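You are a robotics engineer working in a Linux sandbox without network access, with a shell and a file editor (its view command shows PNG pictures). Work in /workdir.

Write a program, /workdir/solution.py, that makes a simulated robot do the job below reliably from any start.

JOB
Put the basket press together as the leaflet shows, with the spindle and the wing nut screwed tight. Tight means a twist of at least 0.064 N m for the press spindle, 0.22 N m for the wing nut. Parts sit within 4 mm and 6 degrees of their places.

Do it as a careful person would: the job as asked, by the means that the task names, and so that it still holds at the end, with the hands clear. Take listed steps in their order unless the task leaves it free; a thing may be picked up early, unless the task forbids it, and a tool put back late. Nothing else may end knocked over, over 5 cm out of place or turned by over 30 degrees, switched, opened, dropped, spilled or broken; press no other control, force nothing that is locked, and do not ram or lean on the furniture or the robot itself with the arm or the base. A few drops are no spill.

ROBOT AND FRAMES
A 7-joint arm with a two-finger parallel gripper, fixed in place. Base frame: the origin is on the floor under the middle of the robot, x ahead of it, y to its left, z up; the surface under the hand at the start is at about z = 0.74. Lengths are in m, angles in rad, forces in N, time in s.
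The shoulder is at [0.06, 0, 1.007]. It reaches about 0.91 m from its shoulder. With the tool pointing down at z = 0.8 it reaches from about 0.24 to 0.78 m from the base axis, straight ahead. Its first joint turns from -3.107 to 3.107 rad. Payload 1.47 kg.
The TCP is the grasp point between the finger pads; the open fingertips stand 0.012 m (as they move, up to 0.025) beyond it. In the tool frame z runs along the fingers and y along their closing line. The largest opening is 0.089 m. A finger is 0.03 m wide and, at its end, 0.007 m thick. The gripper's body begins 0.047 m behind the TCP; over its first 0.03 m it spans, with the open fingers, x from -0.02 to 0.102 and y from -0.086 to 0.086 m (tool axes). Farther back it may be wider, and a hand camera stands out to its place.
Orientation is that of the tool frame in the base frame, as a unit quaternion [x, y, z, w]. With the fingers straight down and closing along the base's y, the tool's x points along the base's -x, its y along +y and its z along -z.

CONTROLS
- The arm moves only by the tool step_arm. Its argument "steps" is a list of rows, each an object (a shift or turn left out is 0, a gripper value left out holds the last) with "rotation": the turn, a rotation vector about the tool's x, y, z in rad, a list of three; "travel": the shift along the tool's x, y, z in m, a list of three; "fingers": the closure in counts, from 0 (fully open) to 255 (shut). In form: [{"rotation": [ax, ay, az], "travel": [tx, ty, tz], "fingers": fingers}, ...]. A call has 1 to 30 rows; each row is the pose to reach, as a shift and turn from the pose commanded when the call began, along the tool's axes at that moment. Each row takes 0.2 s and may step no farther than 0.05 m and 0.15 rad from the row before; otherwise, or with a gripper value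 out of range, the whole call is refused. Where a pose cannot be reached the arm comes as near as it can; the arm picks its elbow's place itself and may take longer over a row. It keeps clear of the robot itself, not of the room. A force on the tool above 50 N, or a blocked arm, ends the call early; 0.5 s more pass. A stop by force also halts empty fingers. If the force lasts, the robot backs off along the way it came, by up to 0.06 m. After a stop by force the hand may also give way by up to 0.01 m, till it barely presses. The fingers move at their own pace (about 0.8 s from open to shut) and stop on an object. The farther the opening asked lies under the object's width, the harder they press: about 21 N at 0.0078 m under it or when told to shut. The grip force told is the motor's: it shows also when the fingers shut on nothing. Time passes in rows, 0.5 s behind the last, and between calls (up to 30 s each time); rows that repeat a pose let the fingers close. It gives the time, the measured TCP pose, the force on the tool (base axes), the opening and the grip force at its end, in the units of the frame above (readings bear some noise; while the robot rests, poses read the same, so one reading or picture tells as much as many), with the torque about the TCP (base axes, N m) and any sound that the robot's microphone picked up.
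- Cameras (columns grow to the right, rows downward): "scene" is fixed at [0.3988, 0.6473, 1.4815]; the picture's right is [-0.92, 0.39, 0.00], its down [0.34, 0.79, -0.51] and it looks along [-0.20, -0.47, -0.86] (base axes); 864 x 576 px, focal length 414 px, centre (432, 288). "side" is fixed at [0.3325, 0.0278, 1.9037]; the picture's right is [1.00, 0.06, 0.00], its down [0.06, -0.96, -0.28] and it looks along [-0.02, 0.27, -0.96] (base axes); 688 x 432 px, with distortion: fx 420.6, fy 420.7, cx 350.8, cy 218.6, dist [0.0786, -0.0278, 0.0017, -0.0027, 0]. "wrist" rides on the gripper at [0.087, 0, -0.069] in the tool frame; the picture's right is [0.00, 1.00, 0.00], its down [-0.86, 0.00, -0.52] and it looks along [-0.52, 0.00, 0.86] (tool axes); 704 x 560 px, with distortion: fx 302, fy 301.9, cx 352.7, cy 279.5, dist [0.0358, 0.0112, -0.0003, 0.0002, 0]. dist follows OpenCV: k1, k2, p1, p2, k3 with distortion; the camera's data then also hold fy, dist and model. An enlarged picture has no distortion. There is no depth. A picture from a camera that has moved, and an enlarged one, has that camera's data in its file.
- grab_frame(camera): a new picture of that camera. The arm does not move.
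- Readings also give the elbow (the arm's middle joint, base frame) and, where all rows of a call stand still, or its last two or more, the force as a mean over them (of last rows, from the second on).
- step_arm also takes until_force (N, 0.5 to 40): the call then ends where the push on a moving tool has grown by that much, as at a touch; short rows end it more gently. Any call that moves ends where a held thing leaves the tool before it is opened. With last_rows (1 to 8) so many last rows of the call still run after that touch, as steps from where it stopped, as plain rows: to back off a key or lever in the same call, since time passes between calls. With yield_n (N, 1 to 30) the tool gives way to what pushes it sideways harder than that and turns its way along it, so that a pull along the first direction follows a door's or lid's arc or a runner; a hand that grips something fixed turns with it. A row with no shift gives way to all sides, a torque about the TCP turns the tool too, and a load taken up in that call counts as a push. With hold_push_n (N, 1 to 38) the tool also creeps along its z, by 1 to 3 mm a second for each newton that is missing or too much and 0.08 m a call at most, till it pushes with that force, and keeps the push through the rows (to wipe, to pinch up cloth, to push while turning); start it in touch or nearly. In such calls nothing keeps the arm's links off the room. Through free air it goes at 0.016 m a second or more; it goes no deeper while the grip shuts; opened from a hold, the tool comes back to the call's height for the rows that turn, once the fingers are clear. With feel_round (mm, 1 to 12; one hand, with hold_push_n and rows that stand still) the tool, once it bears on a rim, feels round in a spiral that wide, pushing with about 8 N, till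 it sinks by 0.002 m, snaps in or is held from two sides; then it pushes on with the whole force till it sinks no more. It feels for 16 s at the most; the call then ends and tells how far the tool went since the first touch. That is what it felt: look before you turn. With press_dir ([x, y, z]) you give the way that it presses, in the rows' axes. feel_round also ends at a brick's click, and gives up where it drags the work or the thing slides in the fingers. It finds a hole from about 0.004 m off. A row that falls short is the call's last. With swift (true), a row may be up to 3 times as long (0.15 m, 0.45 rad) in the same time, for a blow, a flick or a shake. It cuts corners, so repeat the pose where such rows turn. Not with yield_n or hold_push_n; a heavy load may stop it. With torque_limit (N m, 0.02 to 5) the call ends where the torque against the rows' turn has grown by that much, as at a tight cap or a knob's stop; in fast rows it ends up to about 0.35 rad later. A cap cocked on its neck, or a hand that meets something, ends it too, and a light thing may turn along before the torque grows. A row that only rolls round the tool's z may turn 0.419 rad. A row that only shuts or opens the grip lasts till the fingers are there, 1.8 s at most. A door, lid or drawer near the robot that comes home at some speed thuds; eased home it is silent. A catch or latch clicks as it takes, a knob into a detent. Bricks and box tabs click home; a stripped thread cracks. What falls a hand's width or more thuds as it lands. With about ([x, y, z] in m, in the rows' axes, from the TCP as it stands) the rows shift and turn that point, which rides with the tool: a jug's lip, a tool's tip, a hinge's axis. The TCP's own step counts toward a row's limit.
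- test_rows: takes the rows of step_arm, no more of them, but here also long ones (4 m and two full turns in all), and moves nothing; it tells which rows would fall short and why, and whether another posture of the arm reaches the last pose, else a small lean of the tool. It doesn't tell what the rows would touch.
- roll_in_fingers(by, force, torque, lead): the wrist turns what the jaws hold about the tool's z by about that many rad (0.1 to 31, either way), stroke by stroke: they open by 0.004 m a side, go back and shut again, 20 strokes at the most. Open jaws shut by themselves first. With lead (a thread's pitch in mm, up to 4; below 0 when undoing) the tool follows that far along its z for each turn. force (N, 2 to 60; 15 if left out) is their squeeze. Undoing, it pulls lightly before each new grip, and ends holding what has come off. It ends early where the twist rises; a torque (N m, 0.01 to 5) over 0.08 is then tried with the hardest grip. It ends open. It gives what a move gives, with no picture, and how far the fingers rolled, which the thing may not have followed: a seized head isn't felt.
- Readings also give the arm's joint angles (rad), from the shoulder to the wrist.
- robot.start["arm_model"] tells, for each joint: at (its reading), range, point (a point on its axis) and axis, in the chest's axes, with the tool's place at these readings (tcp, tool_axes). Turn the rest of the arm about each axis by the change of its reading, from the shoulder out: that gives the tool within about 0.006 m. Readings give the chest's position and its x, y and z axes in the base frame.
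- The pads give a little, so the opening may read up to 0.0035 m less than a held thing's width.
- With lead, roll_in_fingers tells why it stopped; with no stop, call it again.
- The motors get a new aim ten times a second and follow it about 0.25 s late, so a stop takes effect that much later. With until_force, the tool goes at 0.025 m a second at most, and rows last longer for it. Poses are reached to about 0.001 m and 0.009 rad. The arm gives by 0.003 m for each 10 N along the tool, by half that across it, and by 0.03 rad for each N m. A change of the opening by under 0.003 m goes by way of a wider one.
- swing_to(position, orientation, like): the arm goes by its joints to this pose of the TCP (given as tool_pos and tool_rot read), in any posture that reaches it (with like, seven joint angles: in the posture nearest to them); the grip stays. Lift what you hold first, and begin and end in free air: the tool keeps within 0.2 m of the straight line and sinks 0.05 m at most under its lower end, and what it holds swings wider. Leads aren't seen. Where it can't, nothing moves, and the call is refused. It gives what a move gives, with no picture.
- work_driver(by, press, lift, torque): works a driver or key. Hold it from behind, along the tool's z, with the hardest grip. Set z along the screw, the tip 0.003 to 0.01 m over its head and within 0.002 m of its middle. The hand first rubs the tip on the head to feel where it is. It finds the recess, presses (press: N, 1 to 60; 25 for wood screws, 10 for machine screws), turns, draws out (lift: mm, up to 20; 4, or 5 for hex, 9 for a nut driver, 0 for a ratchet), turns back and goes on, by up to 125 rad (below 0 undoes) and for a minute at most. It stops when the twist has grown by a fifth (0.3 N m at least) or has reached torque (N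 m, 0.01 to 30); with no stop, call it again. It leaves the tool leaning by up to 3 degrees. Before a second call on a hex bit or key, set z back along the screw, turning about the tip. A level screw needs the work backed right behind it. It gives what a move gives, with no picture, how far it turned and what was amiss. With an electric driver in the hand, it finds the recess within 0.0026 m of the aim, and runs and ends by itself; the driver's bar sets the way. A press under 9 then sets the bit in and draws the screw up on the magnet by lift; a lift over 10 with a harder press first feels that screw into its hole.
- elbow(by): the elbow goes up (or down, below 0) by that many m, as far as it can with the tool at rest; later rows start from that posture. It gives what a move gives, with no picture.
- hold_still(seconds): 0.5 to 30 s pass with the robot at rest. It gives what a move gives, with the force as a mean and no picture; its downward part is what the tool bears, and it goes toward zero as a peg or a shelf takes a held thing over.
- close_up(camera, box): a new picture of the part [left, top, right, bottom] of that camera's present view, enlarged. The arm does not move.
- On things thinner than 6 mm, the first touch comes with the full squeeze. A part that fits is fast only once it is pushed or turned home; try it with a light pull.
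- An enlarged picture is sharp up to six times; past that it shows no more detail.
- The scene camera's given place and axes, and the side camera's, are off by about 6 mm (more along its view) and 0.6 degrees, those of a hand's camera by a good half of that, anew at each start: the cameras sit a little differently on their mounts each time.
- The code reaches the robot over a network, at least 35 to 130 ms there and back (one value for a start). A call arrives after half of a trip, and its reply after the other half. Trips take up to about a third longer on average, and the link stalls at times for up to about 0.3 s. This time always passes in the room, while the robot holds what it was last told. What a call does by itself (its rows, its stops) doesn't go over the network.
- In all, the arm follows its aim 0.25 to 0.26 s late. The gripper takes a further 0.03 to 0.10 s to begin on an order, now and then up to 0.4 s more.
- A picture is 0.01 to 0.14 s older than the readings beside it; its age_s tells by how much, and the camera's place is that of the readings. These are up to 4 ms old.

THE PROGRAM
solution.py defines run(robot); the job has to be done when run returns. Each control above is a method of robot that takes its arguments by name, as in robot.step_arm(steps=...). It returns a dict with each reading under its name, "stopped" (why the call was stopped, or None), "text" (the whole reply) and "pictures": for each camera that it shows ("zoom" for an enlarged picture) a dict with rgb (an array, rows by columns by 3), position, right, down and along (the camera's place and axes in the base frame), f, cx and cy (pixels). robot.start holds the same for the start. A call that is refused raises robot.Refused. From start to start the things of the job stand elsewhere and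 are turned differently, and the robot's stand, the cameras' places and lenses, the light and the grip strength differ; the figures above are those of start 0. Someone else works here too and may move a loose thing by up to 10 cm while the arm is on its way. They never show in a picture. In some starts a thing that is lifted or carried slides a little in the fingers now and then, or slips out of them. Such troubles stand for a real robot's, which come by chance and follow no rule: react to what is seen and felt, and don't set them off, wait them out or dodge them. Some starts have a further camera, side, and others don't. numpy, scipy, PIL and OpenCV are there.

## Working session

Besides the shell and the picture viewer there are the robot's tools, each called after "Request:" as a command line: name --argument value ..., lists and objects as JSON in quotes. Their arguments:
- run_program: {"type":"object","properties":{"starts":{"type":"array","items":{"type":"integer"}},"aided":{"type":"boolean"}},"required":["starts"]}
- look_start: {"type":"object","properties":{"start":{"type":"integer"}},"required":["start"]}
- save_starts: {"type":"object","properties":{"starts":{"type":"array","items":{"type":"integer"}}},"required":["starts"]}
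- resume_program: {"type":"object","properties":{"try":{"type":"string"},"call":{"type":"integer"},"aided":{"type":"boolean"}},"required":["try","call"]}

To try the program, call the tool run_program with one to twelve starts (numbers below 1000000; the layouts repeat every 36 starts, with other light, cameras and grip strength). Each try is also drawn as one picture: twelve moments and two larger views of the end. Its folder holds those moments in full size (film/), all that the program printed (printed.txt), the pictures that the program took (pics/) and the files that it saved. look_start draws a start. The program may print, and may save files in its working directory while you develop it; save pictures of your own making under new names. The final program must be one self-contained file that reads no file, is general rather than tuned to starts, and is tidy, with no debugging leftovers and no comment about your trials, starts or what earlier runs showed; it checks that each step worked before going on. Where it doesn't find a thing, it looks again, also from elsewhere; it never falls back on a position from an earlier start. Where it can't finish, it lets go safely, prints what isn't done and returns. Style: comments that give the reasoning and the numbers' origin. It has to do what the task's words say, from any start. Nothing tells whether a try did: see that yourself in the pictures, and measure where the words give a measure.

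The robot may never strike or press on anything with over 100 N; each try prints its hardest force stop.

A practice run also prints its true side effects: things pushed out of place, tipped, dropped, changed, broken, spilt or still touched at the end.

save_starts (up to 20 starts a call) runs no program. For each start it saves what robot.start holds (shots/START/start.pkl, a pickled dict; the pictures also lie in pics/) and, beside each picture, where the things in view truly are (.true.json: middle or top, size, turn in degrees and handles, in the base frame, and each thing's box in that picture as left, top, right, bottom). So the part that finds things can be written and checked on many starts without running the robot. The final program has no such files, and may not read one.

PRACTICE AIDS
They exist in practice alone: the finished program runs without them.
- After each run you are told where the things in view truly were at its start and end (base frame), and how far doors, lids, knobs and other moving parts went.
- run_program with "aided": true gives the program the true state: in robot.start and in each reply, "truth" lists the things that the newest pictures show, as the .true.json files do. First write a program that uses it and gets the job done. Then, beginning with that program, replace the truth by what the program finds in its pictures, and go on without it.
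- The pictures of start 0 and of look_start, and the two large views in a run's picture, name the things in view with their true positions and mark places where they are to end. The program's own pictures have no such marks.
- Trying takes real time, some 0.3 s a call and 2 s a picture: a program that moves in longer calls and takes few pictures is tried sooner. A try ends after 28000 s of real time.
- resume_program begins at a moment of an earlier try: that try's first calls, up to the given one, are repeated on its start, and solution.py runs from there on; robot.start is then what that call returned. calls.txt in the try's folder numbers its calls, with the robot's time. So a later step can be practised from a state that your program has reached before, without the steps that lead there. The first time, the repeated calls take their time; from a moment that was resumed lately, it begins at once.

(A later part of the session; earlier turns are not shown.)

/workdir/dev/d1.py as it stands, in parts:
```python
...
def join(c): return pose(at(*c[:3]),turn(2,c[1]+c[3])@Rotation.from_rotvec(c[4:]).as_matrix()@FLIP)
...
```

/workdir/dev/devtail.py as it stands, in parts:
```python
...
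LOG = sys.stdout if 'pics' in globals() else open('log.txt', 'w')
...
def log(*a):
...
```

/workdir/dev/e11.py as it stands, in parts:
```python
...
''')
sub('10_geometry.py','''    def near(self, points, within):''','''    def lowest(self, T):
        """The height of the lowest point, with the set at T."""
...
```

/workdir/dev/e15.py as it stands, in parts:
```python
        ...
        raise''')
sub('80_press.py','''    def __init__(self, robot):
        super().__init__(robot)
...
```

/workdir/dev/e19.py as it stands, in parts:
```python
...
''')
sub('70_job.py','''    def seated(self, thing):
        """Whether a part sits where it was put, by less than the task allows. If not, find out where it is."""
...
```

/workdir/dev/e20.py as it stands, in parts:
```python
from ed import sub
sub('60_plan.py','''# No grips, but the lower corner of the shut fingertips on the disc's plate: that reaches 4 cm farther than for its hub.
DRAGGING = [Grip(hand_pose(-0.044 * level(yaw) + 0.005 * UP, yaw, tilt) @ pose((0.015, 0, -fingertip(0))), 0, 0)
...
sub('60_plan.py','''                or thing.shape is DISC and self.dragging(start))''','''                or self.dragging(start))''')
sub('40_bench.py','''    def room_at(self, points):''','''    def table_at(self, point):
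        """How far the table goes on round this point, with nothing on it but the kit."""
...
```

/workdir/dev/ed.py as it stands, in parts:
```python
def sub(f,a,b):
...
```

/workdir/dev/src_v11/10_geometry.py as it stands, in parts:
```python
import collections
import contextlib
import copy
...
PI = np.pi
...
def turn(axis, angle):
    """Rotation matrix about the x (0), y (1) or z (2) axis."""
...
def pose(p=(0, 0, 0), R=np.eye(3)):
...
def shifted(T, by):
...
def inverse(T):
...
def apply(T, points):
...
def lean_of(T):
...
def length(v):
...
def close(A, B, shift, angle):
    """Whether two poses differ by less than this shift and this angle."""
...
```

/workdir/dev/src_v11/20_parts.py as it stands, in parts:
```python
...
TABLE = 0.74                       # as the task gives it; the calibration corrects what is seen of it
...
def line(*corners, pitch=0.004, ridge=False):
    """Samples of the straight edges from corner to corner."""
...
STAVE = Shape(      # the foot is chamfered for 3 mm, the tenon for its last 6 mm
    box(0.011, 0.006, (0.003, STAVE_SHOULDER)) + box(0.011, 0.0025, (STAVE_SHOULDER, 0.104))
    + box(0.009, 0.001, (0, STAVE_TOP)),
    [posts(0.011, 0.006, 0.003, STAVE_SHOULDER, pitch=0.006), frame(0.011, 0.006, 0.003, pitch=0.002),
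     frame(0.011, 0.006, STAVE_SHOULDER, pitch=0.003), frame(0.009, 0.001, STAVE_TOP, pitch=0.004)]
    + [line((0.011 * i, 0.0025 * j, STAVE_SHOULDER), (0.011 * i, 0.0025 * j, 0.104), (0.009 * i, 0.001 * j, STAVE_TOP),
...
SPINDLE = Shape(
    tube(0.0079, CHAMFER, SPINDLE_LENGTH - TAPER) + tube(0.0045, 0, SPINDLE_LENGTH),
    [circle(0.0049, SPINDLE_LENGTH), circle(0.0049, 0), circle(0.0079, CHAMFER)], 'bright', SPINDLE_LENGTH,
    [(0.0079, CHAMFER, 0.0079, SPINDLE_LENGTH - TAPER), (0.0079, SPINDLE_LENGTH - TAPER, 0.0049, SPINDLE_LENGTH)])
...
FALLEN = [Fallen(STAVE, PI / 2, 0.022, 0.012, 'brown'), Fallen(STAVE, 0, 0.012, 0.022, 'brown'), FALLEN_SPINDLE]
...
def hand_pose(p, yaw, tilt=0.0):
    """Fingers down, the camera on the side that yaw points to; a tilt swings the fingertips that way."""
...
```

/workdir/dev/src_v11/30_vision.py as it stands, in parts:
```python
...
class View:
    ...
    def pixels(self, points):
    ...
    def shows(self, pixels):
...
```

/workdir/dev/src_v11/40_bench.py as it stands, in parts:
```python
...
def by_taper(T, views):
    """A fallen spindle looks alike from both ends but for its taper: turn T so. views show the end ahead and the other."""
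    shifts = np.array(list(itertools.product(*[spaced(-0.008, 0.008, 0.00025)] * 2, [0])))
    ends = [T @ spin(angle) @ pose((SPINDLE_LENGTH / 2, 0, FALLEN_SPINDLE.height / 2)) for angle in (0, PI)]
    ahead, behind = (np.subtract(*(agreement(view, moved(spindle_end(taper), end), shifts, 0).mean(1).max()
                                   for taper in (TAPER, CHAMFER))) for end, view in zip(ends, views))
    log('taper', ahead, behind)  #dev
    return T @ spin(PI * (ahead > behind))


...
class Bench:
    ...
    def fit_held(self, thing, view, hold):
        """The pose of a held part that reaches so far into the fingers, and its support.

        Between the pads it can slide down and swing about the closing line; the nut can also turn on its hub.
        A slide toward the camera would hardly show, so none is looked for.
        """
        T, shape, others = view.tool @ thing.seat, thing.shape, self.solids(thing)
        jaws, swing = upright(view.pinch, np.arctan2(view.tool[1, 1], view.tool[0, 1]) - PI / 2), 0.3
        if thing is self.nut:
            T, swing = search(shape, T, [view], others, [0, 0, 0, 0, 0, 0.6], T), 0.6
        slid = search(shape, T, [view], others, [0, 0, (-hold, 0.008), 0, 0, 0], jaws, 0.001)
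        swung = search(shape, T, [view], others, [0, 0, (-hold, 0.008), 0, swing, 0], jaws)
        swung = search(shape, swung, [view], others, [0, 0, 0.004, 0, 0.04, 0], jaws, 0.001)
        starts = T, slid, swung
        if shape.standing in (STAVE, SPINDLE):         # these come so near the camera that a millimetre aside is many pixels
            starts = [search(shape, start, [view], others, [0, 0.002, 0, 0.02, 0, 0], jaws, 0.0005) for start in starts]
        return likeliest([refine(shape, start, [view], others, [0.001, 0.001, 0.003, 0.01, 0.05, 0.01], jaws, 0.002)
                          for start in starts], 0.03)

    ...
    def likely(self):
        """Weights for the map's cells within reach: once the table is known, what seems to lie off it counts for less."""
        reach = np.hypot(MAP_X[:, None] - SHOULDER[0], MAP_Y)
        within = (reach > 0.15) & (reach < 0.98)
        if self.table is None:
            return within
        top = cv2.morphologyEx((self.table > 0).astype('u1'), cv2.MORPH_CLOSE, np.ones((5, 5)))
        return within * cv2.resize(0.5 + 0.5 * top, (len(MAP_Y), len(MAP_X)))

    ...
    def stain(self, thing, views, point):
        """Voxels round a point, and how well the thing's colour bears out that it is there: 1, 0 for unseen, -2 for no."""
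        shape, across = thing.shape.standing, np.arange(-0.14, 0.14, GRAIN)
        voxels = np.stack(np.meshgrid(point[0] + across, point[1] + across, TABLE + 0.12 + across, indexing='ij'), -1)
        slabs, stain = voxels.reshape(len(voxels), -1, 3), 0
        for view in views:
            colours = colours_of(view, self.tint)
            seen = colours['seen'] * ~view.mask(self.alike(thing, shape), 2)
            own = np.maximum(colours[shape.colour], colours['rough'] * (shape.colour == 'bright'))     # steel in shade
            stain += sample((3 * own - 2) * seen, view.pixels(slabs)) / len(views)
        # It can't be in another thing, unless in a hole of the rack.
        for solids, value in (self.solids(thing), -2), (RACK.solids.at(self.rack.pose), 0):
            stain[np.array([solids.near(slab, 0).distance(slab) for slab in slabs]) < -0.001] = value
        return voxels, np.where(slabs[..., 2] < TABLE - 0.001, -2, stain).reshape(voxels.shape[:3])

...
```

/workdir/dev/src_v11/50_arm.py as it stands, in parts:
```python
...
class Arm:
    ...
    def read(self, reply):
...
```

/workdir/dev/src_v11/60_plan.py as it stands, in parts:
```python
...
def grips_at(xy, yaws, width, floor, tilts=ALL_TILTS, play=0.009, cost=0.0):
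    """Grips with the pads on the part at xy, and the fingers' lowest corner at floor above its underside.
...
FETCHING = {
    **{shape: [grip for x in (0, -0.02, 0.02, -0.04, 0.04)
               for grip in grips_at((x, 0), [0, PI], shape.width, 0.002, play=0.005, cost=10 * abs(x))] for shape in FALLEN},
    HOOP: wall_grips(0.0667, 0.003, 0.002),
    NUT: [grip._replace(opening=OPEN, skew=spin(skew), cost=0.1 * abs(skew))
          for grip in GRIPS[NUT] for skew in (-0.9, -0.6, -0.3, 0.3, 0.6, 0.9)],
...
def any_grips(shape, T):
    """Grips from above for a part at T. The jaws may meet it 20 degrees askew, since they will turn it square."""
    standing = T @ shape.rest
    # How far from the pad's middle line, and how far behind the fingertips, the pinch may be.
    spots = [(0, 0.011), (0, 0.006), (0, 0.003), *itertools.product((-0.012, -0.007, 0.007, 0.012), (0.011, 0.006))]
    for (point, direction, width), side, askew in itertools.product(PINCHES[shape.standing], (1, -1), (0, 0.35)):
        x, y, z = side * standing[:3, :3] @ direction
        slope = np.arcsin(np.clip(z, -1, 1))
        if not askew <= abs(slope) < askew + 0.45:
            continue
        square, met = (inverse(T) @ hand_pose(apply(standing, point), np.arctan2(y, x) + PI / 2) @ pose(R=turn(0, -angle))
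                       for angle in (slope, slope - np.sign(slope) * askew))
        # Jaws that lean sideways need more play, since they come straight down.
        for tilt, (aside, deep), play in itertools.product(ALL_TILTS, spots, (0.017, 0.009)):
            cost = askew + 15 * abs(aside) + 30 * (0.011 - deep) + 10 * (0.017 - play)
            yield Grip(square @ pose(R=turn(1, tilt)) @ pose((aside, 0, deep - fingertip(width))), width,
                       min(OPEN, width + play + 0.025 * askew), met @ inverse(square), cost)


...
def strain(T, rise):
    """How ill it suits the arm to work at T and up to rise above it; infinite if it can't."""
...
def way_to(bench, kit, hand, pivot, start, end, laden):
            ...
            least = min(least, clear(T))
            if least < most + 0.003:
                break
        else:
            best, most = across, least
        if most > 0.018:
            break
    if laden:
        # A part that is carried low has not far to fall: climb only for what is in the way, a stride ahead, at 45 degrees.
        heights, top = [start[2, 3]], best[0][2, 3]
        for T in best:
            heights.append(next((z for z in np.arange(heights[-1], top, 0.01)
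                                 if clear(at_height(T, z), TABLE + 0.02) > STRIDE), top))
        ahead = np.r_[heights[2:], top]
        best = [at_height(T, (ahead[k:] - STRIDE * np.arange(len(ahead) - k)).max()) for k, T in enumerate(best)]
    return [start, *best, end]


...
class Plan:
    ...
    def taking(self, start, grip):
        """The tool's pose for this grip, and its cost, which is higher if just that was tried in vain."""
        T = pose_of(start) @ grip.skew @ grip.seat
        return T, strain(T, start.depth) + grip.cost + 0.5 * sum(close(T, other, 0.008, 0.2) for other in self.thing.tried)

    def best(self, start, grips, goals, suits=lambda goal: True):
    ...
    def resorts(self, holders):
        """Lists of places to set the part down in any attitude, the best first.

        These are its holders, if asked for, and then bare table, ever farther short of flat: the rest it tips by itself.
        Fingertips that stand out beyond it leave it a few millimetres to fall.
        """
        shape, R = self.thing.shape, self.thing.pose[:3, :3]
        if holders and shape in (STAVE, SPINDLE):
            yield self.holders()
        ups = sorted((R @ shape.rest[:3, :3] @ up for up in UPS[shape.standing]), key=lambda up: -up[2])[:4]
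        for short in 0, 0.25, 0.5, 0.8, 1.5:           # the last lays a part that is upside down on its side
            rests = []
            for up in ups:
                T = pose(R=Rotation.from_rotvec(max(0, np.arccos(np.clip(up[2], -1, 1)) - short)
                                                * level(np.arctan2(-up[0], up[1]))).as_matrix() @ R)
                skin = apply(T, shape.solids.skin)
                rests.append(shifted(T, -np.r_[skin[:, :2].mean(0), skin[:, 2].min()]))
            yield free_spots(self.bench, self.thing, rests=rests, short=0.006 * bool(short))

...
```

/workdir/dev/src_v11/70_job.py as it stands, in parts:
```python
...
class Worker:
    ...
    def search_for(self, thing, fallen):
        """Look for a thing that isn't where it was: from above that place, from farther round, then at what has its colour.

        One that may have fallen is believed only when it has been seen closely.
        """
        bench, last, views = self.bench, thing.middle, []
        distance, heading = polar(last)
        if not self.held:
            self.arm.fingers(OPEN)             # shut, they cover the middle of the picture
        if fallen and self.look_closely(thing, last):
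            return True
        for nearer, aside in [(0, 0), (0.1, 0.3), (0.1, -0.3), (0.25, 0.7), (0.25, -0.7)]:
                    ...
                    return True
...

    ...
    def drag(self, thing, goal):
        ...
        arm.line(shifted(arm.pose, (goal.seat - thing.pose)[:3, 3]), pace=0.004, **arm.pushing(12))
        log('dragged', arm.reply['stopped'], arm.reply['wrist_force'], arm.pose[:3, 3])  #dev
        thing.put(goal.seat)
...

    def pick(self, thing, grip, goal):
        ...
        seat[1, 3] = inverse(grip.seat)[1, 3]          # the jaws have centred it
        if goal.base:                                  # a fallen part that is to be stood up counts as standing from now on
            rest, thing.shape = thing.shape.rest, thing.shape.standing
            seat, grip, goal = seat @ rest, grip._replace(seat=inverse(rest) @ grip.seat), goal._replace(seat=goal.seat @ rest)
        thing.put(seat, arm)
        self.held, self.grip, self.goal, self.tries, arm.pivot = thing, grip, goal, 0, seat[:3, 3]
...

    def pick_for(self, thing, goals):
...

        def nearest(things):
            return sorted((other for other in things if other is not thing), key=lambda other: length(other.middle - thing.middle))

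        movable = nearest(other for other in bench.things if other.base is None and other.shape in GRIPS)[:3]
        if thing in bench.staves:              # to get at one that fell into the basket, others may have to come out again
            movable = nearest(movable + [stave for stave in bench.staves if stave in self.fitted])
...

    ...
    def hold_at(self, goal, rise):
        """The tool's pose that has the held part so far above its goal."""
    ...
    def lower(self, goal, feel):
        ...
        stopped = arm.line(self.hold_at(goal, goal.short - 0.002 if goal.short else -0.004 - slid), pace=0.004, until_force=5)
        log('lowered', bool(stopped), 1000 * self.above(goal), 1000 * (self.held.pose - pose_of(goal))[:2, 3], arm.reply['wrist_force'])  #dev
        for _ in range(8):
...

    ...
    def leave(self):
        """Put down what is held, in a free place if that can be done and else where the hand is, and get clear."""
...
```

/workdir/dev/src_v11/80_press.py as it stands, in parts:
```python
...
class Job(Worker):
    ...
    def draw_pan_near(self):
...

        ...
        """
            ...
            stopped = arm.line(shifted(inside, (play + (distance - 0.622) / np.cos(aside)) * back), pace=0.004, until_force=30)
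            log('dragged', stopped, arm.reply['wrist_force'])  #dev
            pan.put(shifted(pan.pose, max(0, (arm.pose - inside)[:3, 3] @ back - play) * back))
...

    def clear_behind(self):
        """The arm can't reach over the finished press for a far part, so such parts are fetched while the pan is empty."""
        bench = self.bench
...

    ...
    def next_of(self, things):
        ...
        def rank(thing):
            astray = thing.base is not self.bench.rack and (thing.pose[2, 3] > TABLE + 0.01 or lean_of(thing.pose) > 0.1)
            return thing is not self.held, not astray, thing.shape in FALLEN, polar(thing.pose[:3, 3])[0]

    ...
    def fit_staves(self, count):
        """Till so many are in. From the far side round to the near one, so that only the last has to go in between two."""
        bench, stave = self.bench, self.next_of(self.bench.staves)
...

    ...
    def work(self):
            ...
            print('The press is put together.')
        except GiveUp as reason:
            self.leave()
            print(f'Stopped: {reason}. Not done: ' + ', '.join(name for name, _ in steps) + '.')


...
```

Request:
run_program --starts '[570,547,601]'

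```text
start 570: the program ran to its end; ended at 1152 s after 657 calls; force stops 0; side effects: none; picture: runs/051_start570/film.png
truly, at the start (base frame, m): press pan middle [0.555, 0.217, 0.773], turned -43.0 degrees; oak stave middle [0.132, 0.36, 0.801], turned -38.0 degrees; oak stave middle [0.168, 0.331, 0.801], turned -38.0 degrees; oak stave middle [0.204, 0.303, 0.801], turned -38.0 degrees; oak stave middle [0.24, 0.274, 0.801], turned -38.0 degrees; oak stave middle [0.276, 0.246, 0.801], turned -38.0 degrees; oak stave middle [0.312, 0.217, 0.801], turned -38.0 degrees; oak stave middle [0.171, 0.41, 0.801], turned -38.0 degrees; oak stave middle [0.207, 0.381, 0.801], turned -38.0 degrees; oak stave middle [0.243, 0.353, 0.801], turned -38.0 degrees; oak stave middle [0.28, 0.325, 0.801], turned -38.0 degrees; oak stave middle [0.316, 0.296, 0.801], turned -38.0 degrees; oak stave middle [0.352, 0.268, 0.801], turned -38.0 degrees; press hoop middle [0.506, 0.46, 0.747], turned -143.0 degrees; drain disc middle [0.91, -0.01, 0.752], turned -27.0 degrees; press follower middle [0.765, 0.164, 0.777], turned 133.0 degrees
truly, at the end (base frame, m): press pan middle [0.555, 0.217, 0.773], turned -43.0 degrees; oak stave middle [0.543, 0.282, 0.84], turned -164.0 degrees; oak stave middle [0.605, 0.18, 0.84], turned -134.0 degrees; oak stave middle [0.575, 0.283, 0.84], turned 166.0 degrees; oak stave middle [0.603, 0.267, 0.84], turned 137.0 degrees; oak stave middle [0.62, 0.24, 0.84], turned 107.0 degrees; oak stave middle [0.621, 0.208, 0.84], turned 76.0 degrees; oak stave middle [0.501, 0.205, 0.84], turned -73.0 degrees; oak stave middle [0.518, 0.177, 0.84], turned 137.0 degrees; oak stave middle [0.5, 0.237, 0.84],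 turned -103.0 degrees; oak stave middle [0.515, 0.265, 0.84], turned -133.0 degrees; oak stave middle [0.578, 0.163, 0.84], turned 17.0 degrees; oak stave middle [0.546, 0.163, 0.84], turned -13.0 degrees; press hoop middle [0.56, 0.223, 0.886], turned 137.0 degrees; drain disc middle [0.561, 0.223, 0.797], turned 4.0 degrees; press follower middle [0.559, 0.223, 0.846], turned -167.0 degrees
The press is put together.
target 0.12 twists [0.13, 0.14] nut turned on 0.1 pan 0.0
target 0.18 twists [0.18, 0.14, 0.05, 0.08, 0.06, 0.05, 0.23, 0.29] nut turned on 1.3 pan -0.0
target 0.22 twists [0.17, 0.15, 0.07, 0.08, 0.06, 0.02, 0.18, 0.31] nut turned on 1.6 pan -0.0
target 0.26 twists [0.15, 0.18, 0.1, 0.09, 0.03, -0.01, 0.21, 0.28, 0.29] nut turned on 2.1 pan -0.0
target 0.3 twists [0.12, 0.1, 0.1, 0.09, 0.04, 0.12, 0.28, 0.32] nut turned on 3.6 pan -0.0

start 547: the program ran to its end; ended at 1149 s after 666 calls; force stops 0; side effects: none; picture: runs/051_start547/film.png
truly, at the start (base frame, m): press pan middle [0.574, 0.195, 0.773], turned -44.0 degrees; oak stave middle [0.164, 0.363, 0.801], turned -50.0 degrees; oak stave middle [0.194, 0.327, 0.801], turned -50.0 degrees; oak stave middle [0.223, 0.292, 0.801], turned -50.0 degrees; oak stave middle [0.253, 0.257, 0.801], turned -50.0 degrees; oak stave middle [0.282, 0.221, 0.801], turned -50.0 degrees; oak stave middle [0.312, 0.186, 0.801], turned -50.0 degrees; oak stave middle [0.213, 0.404, 0.801], turned -50.0 degrees; oak stave middle [0.243, 0.368, 0.801], turned -50.0 degrees; oak stave middle [0.272, 0.333, 0.801], turned -50.0 degrees; oak stave middle [0.302, 0.298, 0.801], turned -50.0 degrees; oak stave middle [0.331, 0.263, 0.801], turned -50.0 degrees; oak stave middle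 [0.361, 0.227, 0.801], turned -50.0 degrees; press hoop middle [0.408, 0.46, 0.747], turned -168.0 degrees; drain disc middle [0.877, 0.018, 0.752], turned 57.0 degrees; press follower middle [0.769, 0.119, 0.777], turned -38.0 degrees
truly, at the end (base frame, m): press pan middle [0.574, 0.195, 0.773], turned -44.0 degrees; oak stave middle [0.562, 0.26, 0.84], turned -164.0 degrees; oak stave middle [0.623, 0.158, 0.84], turned -134.0 degrees; oak stave middle [0.594, 0.261, 0.84], turned 166.0 degrees; oak stave middle [0.639, 0.186, 0.84], turned -104.0 degrees; oak stave middle [0.622, 0.245, 0.84], turned 136.0 degrees; oak stave middle [0.639, 0.218, 0.84], turned 106.0 degrees; oak stave middle [0.519, 0.184, 0.84], turned 107.0 degrees; oak stave middle [0.536, 0.156, 0.84], turned 137.0 degrees; oak stave middle [0.519, 0.216, 0.84], turned -104.0 degrees; oak stave middle [0.564, 0.141, 0.84], turned 167.0 degrees; oak stave middle [0.534, 0.244, 0.84], turned 46.0 degrees; oak stave middle [0.596, 0.142, 0.84], turned 16.0 degrees; press hoop middle [0.579, 0.202, 0.886], turned 136.0 degrees; drain disc middle [0.579, 0.2, 0.797], turned 72.0 degrees; press follower middle [0.58, 0.201, 0.846], turned 8.0 degrees
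The press is put together.
target 0.12 twists [0.18, 0.19] nut turned on 0.1 pan -0.1
target 0.18 twists [0.15, 0.22] nut turned on 0.4 pan -0.0
target 0.22 twists [0.2, 0.11, 0.15, 0.09, 0.05, 0.04, 0.29, 0.38] nut turned on 1.4 pan -0.1
target 0.26 twists [0.19, 0.16, 0.13, 0.13, 0.02, 0.05, 0.28, 0.41] nut turned on 2.1 pan -0.2
target 0.3 twists [0.19, 0.17, 0.15, 0.08, 0.06, 0.0, 0.31, 0.41] nut turned on 3.4 pan -0.1

start 601: the program ran to its end; ended at 1197 s after 712 calls; force stops 0; side effects: none; picture: runs/051_start601/film.png
truly, at the start (base frame, m): press pan middle [0.376, 0.388, 0.773], turned -45.0 degrees; oak stave middle [0.003, 0.547, 0.801], turned -39.0 degrees; oak stave middle [0.039, 0.518, 0.801], turned -39.0 degrees; oak stave middle [0.074, 0.489, 0.801], turned -39.0 degrees; oak stave middle [0.11, 0.461, 0.801], turned -39.0 degrees; oak stave middle [0.146, 0.432, 0.801], turned -39.0 degrees; oak stave middle [0.182, 0.403, 0.801], turned -39.0 degrees; oak stave middle [0.043, 0.597, 0.801], turned -39.0 degrees; oak stave middle [0.079, 0.568, 0.801], turned -39.0 degrees; oak stave middle [0.115, 0.539, 0.801], turned -39.0 degrees; oak stave middle [0.15, 0.51, 0.801], turned -39.0 degrees; oak stave middle [0.186, 0.481, 0.801], turned -39.0 degrees; oak stave middle [0.222, 0.452, 0.801], turned -39.0 degrees; press hoop middle [0.259, 0.615, 0.747], turned 43.0 degrees; drain disc middle [0.668, 0.18, 0.752], turned -45.0 degrees; press follower middle [0.601, 0.321, 0.777], turned 83.0 degrees
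truly, at the end (base frame, m): press pan middle [0.376, 0.388, 0.773], turned -45.0 degrees; oak stave middle [0.322, 0.378, 0.84], turned -75.0 degrees; oak stave middle [0.322, 0.41, 0.84], turned -105.0 degrees; oak stave middle [0.442, 0.378, 0.84], turned -105.0 degrees; oak stave middle [0.442, 0.41, 0.84], turned -75.0 degrees; oak stave middle [0.397, 0.454, 0.84], turned 165.0 degrees; oak stave middle [0.426, 0.438, 0.84], turned -45.0 degrees; oak stave middle [0.338, 0.35, 0.84], turned -45.0 degrees; oak stave middle [0.366, 0.334, 0.84], turned 165.0 degrees; oak stave middle [0.398, 0.334, 0.84], turned -165.0 degrees; oak stave middle [0.426, 0.35, 0.84], turned -135.0 degrees; oak stave middle [0.338, 0.437, 0.84], turned -135.0 degrees; oak stave middle [0.365, 0.454, 0.84], turned -166.0 degrees; press hoop middle [0.382, 0.395, 0.886], turned 135.0 degrees; drain disc middle [0.382, 0.393, 0.797], turned -15.0 degrees; press follower middle [0.382, 0.394, 0.846], turned 144.0 degrees
the hoop: stopped in row 7: the held thing left the tool
The press is put together.
target 0.12 twists [0.2, 0.15] nut turned on 0.1 pan 0.1
target 0.18 twists [0.18, 0.14, 0.17, 0.07, 0.02, 0.02, 0.23, 0.33] nut turned on 0.3 pan 0.0
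target 0.22 twists [0.2, 0.11, 0.12, -0.01, 0.04, 0.05, 0.21, 0.31] nut turned on 0.6 pan -0.0
target 0.26 twists [0.2, 0.13, 0.14, 0.12, -0.01, 0.01, 0.25, 0.29] nut turned on 0.9 pan 0.0
target 0.3 twists [0.15, 0.14, 0.1, 0.11, 0.06, 0.03, 0.25, 0.3, 0.32] nut turned on 1.3 pan 0.0
```

```bash
cd /workdir/dev; cat > lint.py <<'E'
import ast,re,collections,glob
src=''.join(open(f).read() for f in sorted(glob.glob('/workdir/dev/src/*.py')))
src=''.join(l for l in src.splitlines(True) if not l.rstrip().endswith('#dev'))
tree=ast.parse(src)
for i,l in enumerate(src.splitlines(),1):
    if len(l)>120: print('long',i,len(l),l.strip()[:60])
    if l!=l.rstrip(): print('trail',i)
words=collections.Counter(n.id for n in ast.walk(tree) if isinstance(n,ast.Name) and isinstance(n.ctx,ast.Load))
words.update(n.attr for n in ast.walk(tree) if isinstance(n,ast.Attribute) and isinstance(n.ctx,ast.Load))
for n in ast.walk(tree):
    if isinstance(n,(ast.FunctionDef,ast.ClassDef)) and not words[n.name] and not n.name.startswith('__'): print('unused def',n.name)
    if isinstance(n,ast.Attribute) and isinstance(n.ctx,ast.Store) and not words[n.attr]: print('unused attr',n.attr)
    if isinstance(n,ast.FunctionDef):
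        loads={m.id for m in ast.walk(n) if isinstance(m,ast.Name) and isinstance(m.ctx,ast.Load)}
        for m in ast.walk(n):
            if isinstance(m,ast.Name) and isinstance(m.ctx,ast.Store) and m.id not in loads and m.id!='_': print('unused var',n.name,m.id)
        for a in n.args.args:
            if a.arg not in loads and a.arg!='self': print('unused arg',n.name,a.arg)
for n in tree.body:
    if isinstance(n,ast.Assign):
        for m in ast.walk(n):
            if isinstance(m,ast.Name) and isinstance(m.ctx,ast.Store) and not words[m.id]: print('unused global',m.id)
    if isinstance(n,(ast.Import,ast.ImportFrom)):
        for a in n.names:
            if not words[(a.asname or a.name)]: print('unused import',a.name)
import builtins
defined={m.id for m in ast.walk(tree) if isinstance(m,ast.Name) and isinstance(m.ctx,ast.Store)}|{m.name for m in ast.walk(tree) if isinstance(m,(ast.FunctionDef,ast.ClassDef,ast.ExceptHandler))}|{m.arg for m in ast.walk(tree) if isinstance(m,ast.arg)}|{a.asname or a.name for n in tree.body if isinstance(n,(ast.Import,ast.ImportFrom)) for a in n.names}|set(dir(builtins))
print('undefined',{n.id for n in ast.walk(tree) if isinstance(n,ast.Name)}-defined)
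print(len(src.splitlines()))
E
python3 lint.py
```

```text
long 822 123 """A fallen spindle looks alike from both ends but for its t
long 899 125 if shape.standing in (STAVE, SPINDLE):         # these come 
long 919 122 """Weights for the map's cells within reach: once the table 
long 958 123 """Voxels round a point, and how well the thing's colour bea
long 1298 125 for grip in grips_at((x, 0), [0, PI], shape.width, 0.002, pl
long 1355 122 square, met = (inverse(T) @ hand_pose(apply(standing, point)
long 1411 123 # A part that is carried low has not far to fall: climb only
long 1470 123 return T, strain(T, start.depth) + grip.cost + 0.5 * sum(clo
long 1516 121 These are its holders, if asked for, and then bare table, ev
long 1673 124 """Look for a thing that isn't where it was: from above that
long 1788 124 if goal.base:                                  # a fallen pa
long 1790 127 seat, grip, goal = seat @ rest, grip._replace(seat=inverse(r
long 1802 131 return sorted((other for other in things if other is not thi
long 1805 123 if thing in bench.staves:              # to get at one that 
long 1884 126 stopped = arm.line(self.hold_at(goal, goal.short - 0.002 if 
long 2068 127 stopped = arm.line(shifted(inside, (play + (distance - 0.622
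long 2076 123 """The arm can't reach over the finished press for a far par
long 2099 121 astray = thing.base is not self.bench.rack and (thing.pose[2
long 2108 123 """Till so many are in. From the far side round to the near 
unused def run
unused var lower stopped
unused var draw_pan_near stopped
undefined set()
2232
```

View /workdir/runs/051_start601/film.png

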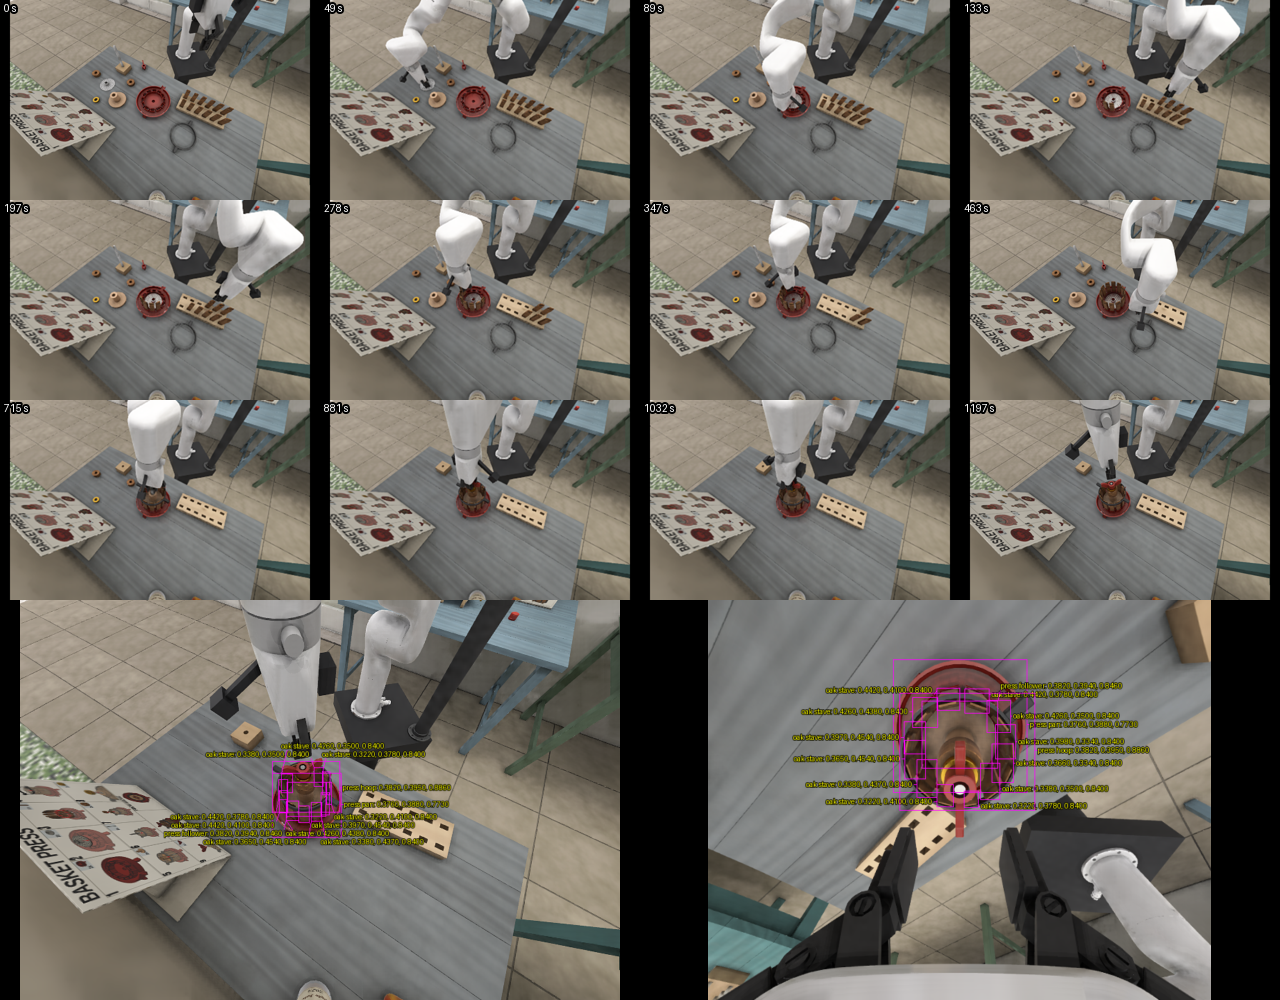

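```bash
cd /workdir/dev; python3 - <<'E'
from ed import sub
sub('10_geometry.py','import collections\n','''"""Puts the basket press together as its leaflet shows.

The order is: drain disc, twelve staves, hoop, follower, spindle (screwed in), two blocks, washer, wing nut
(screwed on). All that is known of the table comes from the wrist camera: a part's colour says roughly where it
is, and a model of its edges, fitted to the pictures, says exactly. Each part is looked at before it is gripped,
while it is held over its place, and after it is let go. A step that did not work is done again from what is
then seen, so a part that was moved, has slid or has fallen is simply found and taken anew.

Lengths are in m, angles in rad, forces in N; poses are in the robot's base frame unless a comment names another.
"""
import collections
''')
sub('40_bench.py','''    """A fallen spindle looks alike from both ends but for its taper: turn T so. views show the end ahead and the other."""''',
'''    """A fallen spindle looks alike from both ends but for its taper: turn T so. views show its ends, the front first."""'''.replace('turn T so. views show its ends, the front first.','turn T so. views show each end, front first.'))
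sub('40_bench.py','''        if shape.standing in (STAVE, SPINDLE):         # these come so near the camera that a millimetre aside is many pixels
''','''        # These two come so near the camera that a millimetre along the closing line is many pixels.
        if shape.standing in (STAVE, SPINDLE):
''')
sub('40_bench.py','''"""Weights for the map's cells within reach: once the table is known, what seems to lie off it counts for less."""''',
'''"""Weights for the map's cells within reach: once the table is known, what seems to lie off it counts less."""''')
sub('40_bench.py','''"""Voxels round a point, and how well the thing's colour bears out that it is there: 1, 0 for unseen, -2 for no."""''',
'''"""Voxels round a point, and whether the thing's colour shows there: 1 for yes, 0 for unseen, -2 for no."""''')
sub('60_plan.py','''    **{shape: [grip for x in (0, -0.02, 0.02, -0.04, 0.04)
               for grip in grips_at((x, 0), [0, PI], shape.width, 0.002, play=0.005, cost=10 * abs(x))] for shape in FALLEN},
''','''    **{shape: [grip for x in (0, -0.02, 0.02, -0.04, 0.04)
               for grip in grips_at((x, 0), [0, PI], shape.width, 0.002, play=0.005, cost=10 * abs(x))]
       for shape in FALLEN},
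''')
sub('60_plan.py','''        square, met = (inverse(T) @ hand_pose(apply(standing, point), np.arctan2(y, x) + PI / 2) @ pose(R=turn(0, -angle))
                       for angle in (slope, slope - np.sign(slope) * askew))
''','''        plumb = inverse(T) @ hand_pose(apply(standing, point), np.arctan2(y, x) + PI / 2)
        square, met = (plumb @ pose(R=turn(0, -angle)) for angle in (slope, slope - np.sign(slope) * askew))
''')
sub('60_plan.py','''        # A part that is carried low has not far to fall: climb only for what is in the way, a stride ahead, at 45 degrees.
''','''        # A part carried low has not far to fall: climb only for what is in the way, a stride ahead, at 45 degrees.
''')
sub('60_plan.py','''        return T, strain(T, start.depth) + grip.cost + 0.5 * sum(close(T, other, 0.008, 0.2) for other in self.thing.tried)
''','''        in_vain = sum(close(T, other, 0.008, 0.2) for other in self.thing.tried)
        return T, strain(T, start.depth) + grip.cost + 0.5 * in_vain
''')
sub('60_plan.py','''        These are its holders, if asked for, and then bare table, ever farther short of flat: the rest it tips by itself.
        Fingertips that stand out beyond it leave it a few millimetres to fall.
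''','''        These are its holders, if asked for, and then bare table, ever farther short of flat: the rest it tips by
        itself. Fingertips that stand out beyond it leave it a few millimetres to fall.
''')
sub('70_job.py','''"""Look for a thing that isn't where it was: from above that place, from farther round, then at what has its colour.
''','''"""Look for a thing that isn't where it was: from above there, from farther round, then at what has its colour.
''')
sub('70_job.py','''        if goal.base:                                  # a fallen part that is to be stood up counts as standing from now on
            rest, thing.shape = thing.shape.rest, thing.shape.standing
            seat, grip, goal = seat @ rest, grip._replace(seat=inverse(rest) @ grip.seat), goal._replace(seat=goal.seat @ rest)
''','''        if goal.base:                                  # a fallen part that is to be stood up now counts as standing
            rest, thing.shape = thing.shape.rest, thing.shape.standing
            seat, grip = seat @ rest, grip._replace(seat=inverse(rest) @ grip.seat)
            goal = goal._replace(seat=goal.seat @ rest)
''')
sub('70_job.py','''            return sorted((other for other in things if other is not thing), key=lambda other: length(other.middle - thing.middle))
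''','''            others = (other for other in things if other is not thing)
            return sorted(others, key=lambda other: length(other.middle - thing.middle))
''')
sub('70_job.py','''# to get at one that fell into the basket, others may have to come out again''','''# for one that fell into the basket, others may have to come out again''')
sub('70_job.py','''        stopped = arm.line(self.hold_at(goal, goal.short - 0.002''','''        arm.line(self.hold_at(goal, goal.short - 0.002''')
sub('70_job.py','''log('lowered', bool(stopped),''','''log('lowered', bool(arm.reply['stopped']),''')
sub('80_press.py','''            stopped = arm.line(shifted(inside,''','''            arm.line(shifted(inside,''')
sub('80_press.py','''log('dragged', stopped,''','''log('dragged', arm.reply['stopped'],''')
sub('80_press.py','''"""The arm can't reach over the finished press for a far part, so such parts are fetched while the pan is empty."""''',
'''"""The arm can't reach over the finished press for a far part, so that is fetched while the pan is empty."""''')
sub('80_press.py','''            astray = thing.base is not self.bench.rack and (thing.pose[2, 3] > TABLE + 0.01 or lean_of(thing.pose) > 0.1)
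''','''            propped = thing.pose[2, 3] > TABLE + 0.01 or lean_of(thing.pose) > 0.1
            astray = propped and thing.base is not self.bench.rack
''')
sub('80_press.py','''"""Till so many are in. From the far side round to the near one, so that only the last has to go in between two."""''',
'''"""Till so many are in. From the far side round to the near one, so that only the last goes in between two."""''')
sub('80_press.py','''        except GiveUp as reason:
            self.leave()
            print(f'Stopped: {reason}. Not done: ' + ', '.join(name for name, _ in steps) + '.')
''','''        except Exception as reason:            # whatever ends the work, nothing is to be left in the fingers
            import traceback; traceback.print_exc(file=LOG); print('CRASH') if not isinstance(reason, GiveUp) else None  #dev
            print(f'Stopped: {reason}. Not done: ' + ', '.join(name for name, _ in steps) + '.')
            self.leave()
''')
E
python3 lint.py
```

```text
unused def run
undefined set()
2248
```

```bash
cd /workdir/dev; rm -rf src_v11; cp -r src src_v11; python3 build.py dev; cat stats.py
```

```text
2335 lines
import sys,glob,re,numpy as np,collections
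S=collections.defaultdict(list)
for d in sorted(sum((glob.glob(f'/workdir/runs/{r}_start*') for r in sys.argv[1:]),[])):
    last=False
    for l in open(d+'/log.txt'):
        if 'the last look' in l: last=True
        m=re.match(r'\[(\d+) (\d+)\] (in hand|measure|track) (.*?) (-?\d\.\d\d) \[(.*?)\] (?:\[(.*?)\])?',l)
        if m:
            p=np.array(m[6].split(),float); r=np.array((m[7] or '0').split(),float)
            S[('end ' if last else '')+m[3]+' '+m[4]].append((float(m[5]),np.hypot(*p[:2]),p[2] if len(p)>2 else 0,abs(r).max()))
for k,v in sorted(S.items()):
    v=np.array(v); print(f'{k:24}{len(v):4} sup',np.sort(v[:,0])[:4],np.median(v[:,0]).round(2),'xy',np.sort(v[:,1])[-2:].round(1),'z',v[:,2].min().round(1),v[:,2].max().round(1),'rot',v[:,3].max().round(1))
```

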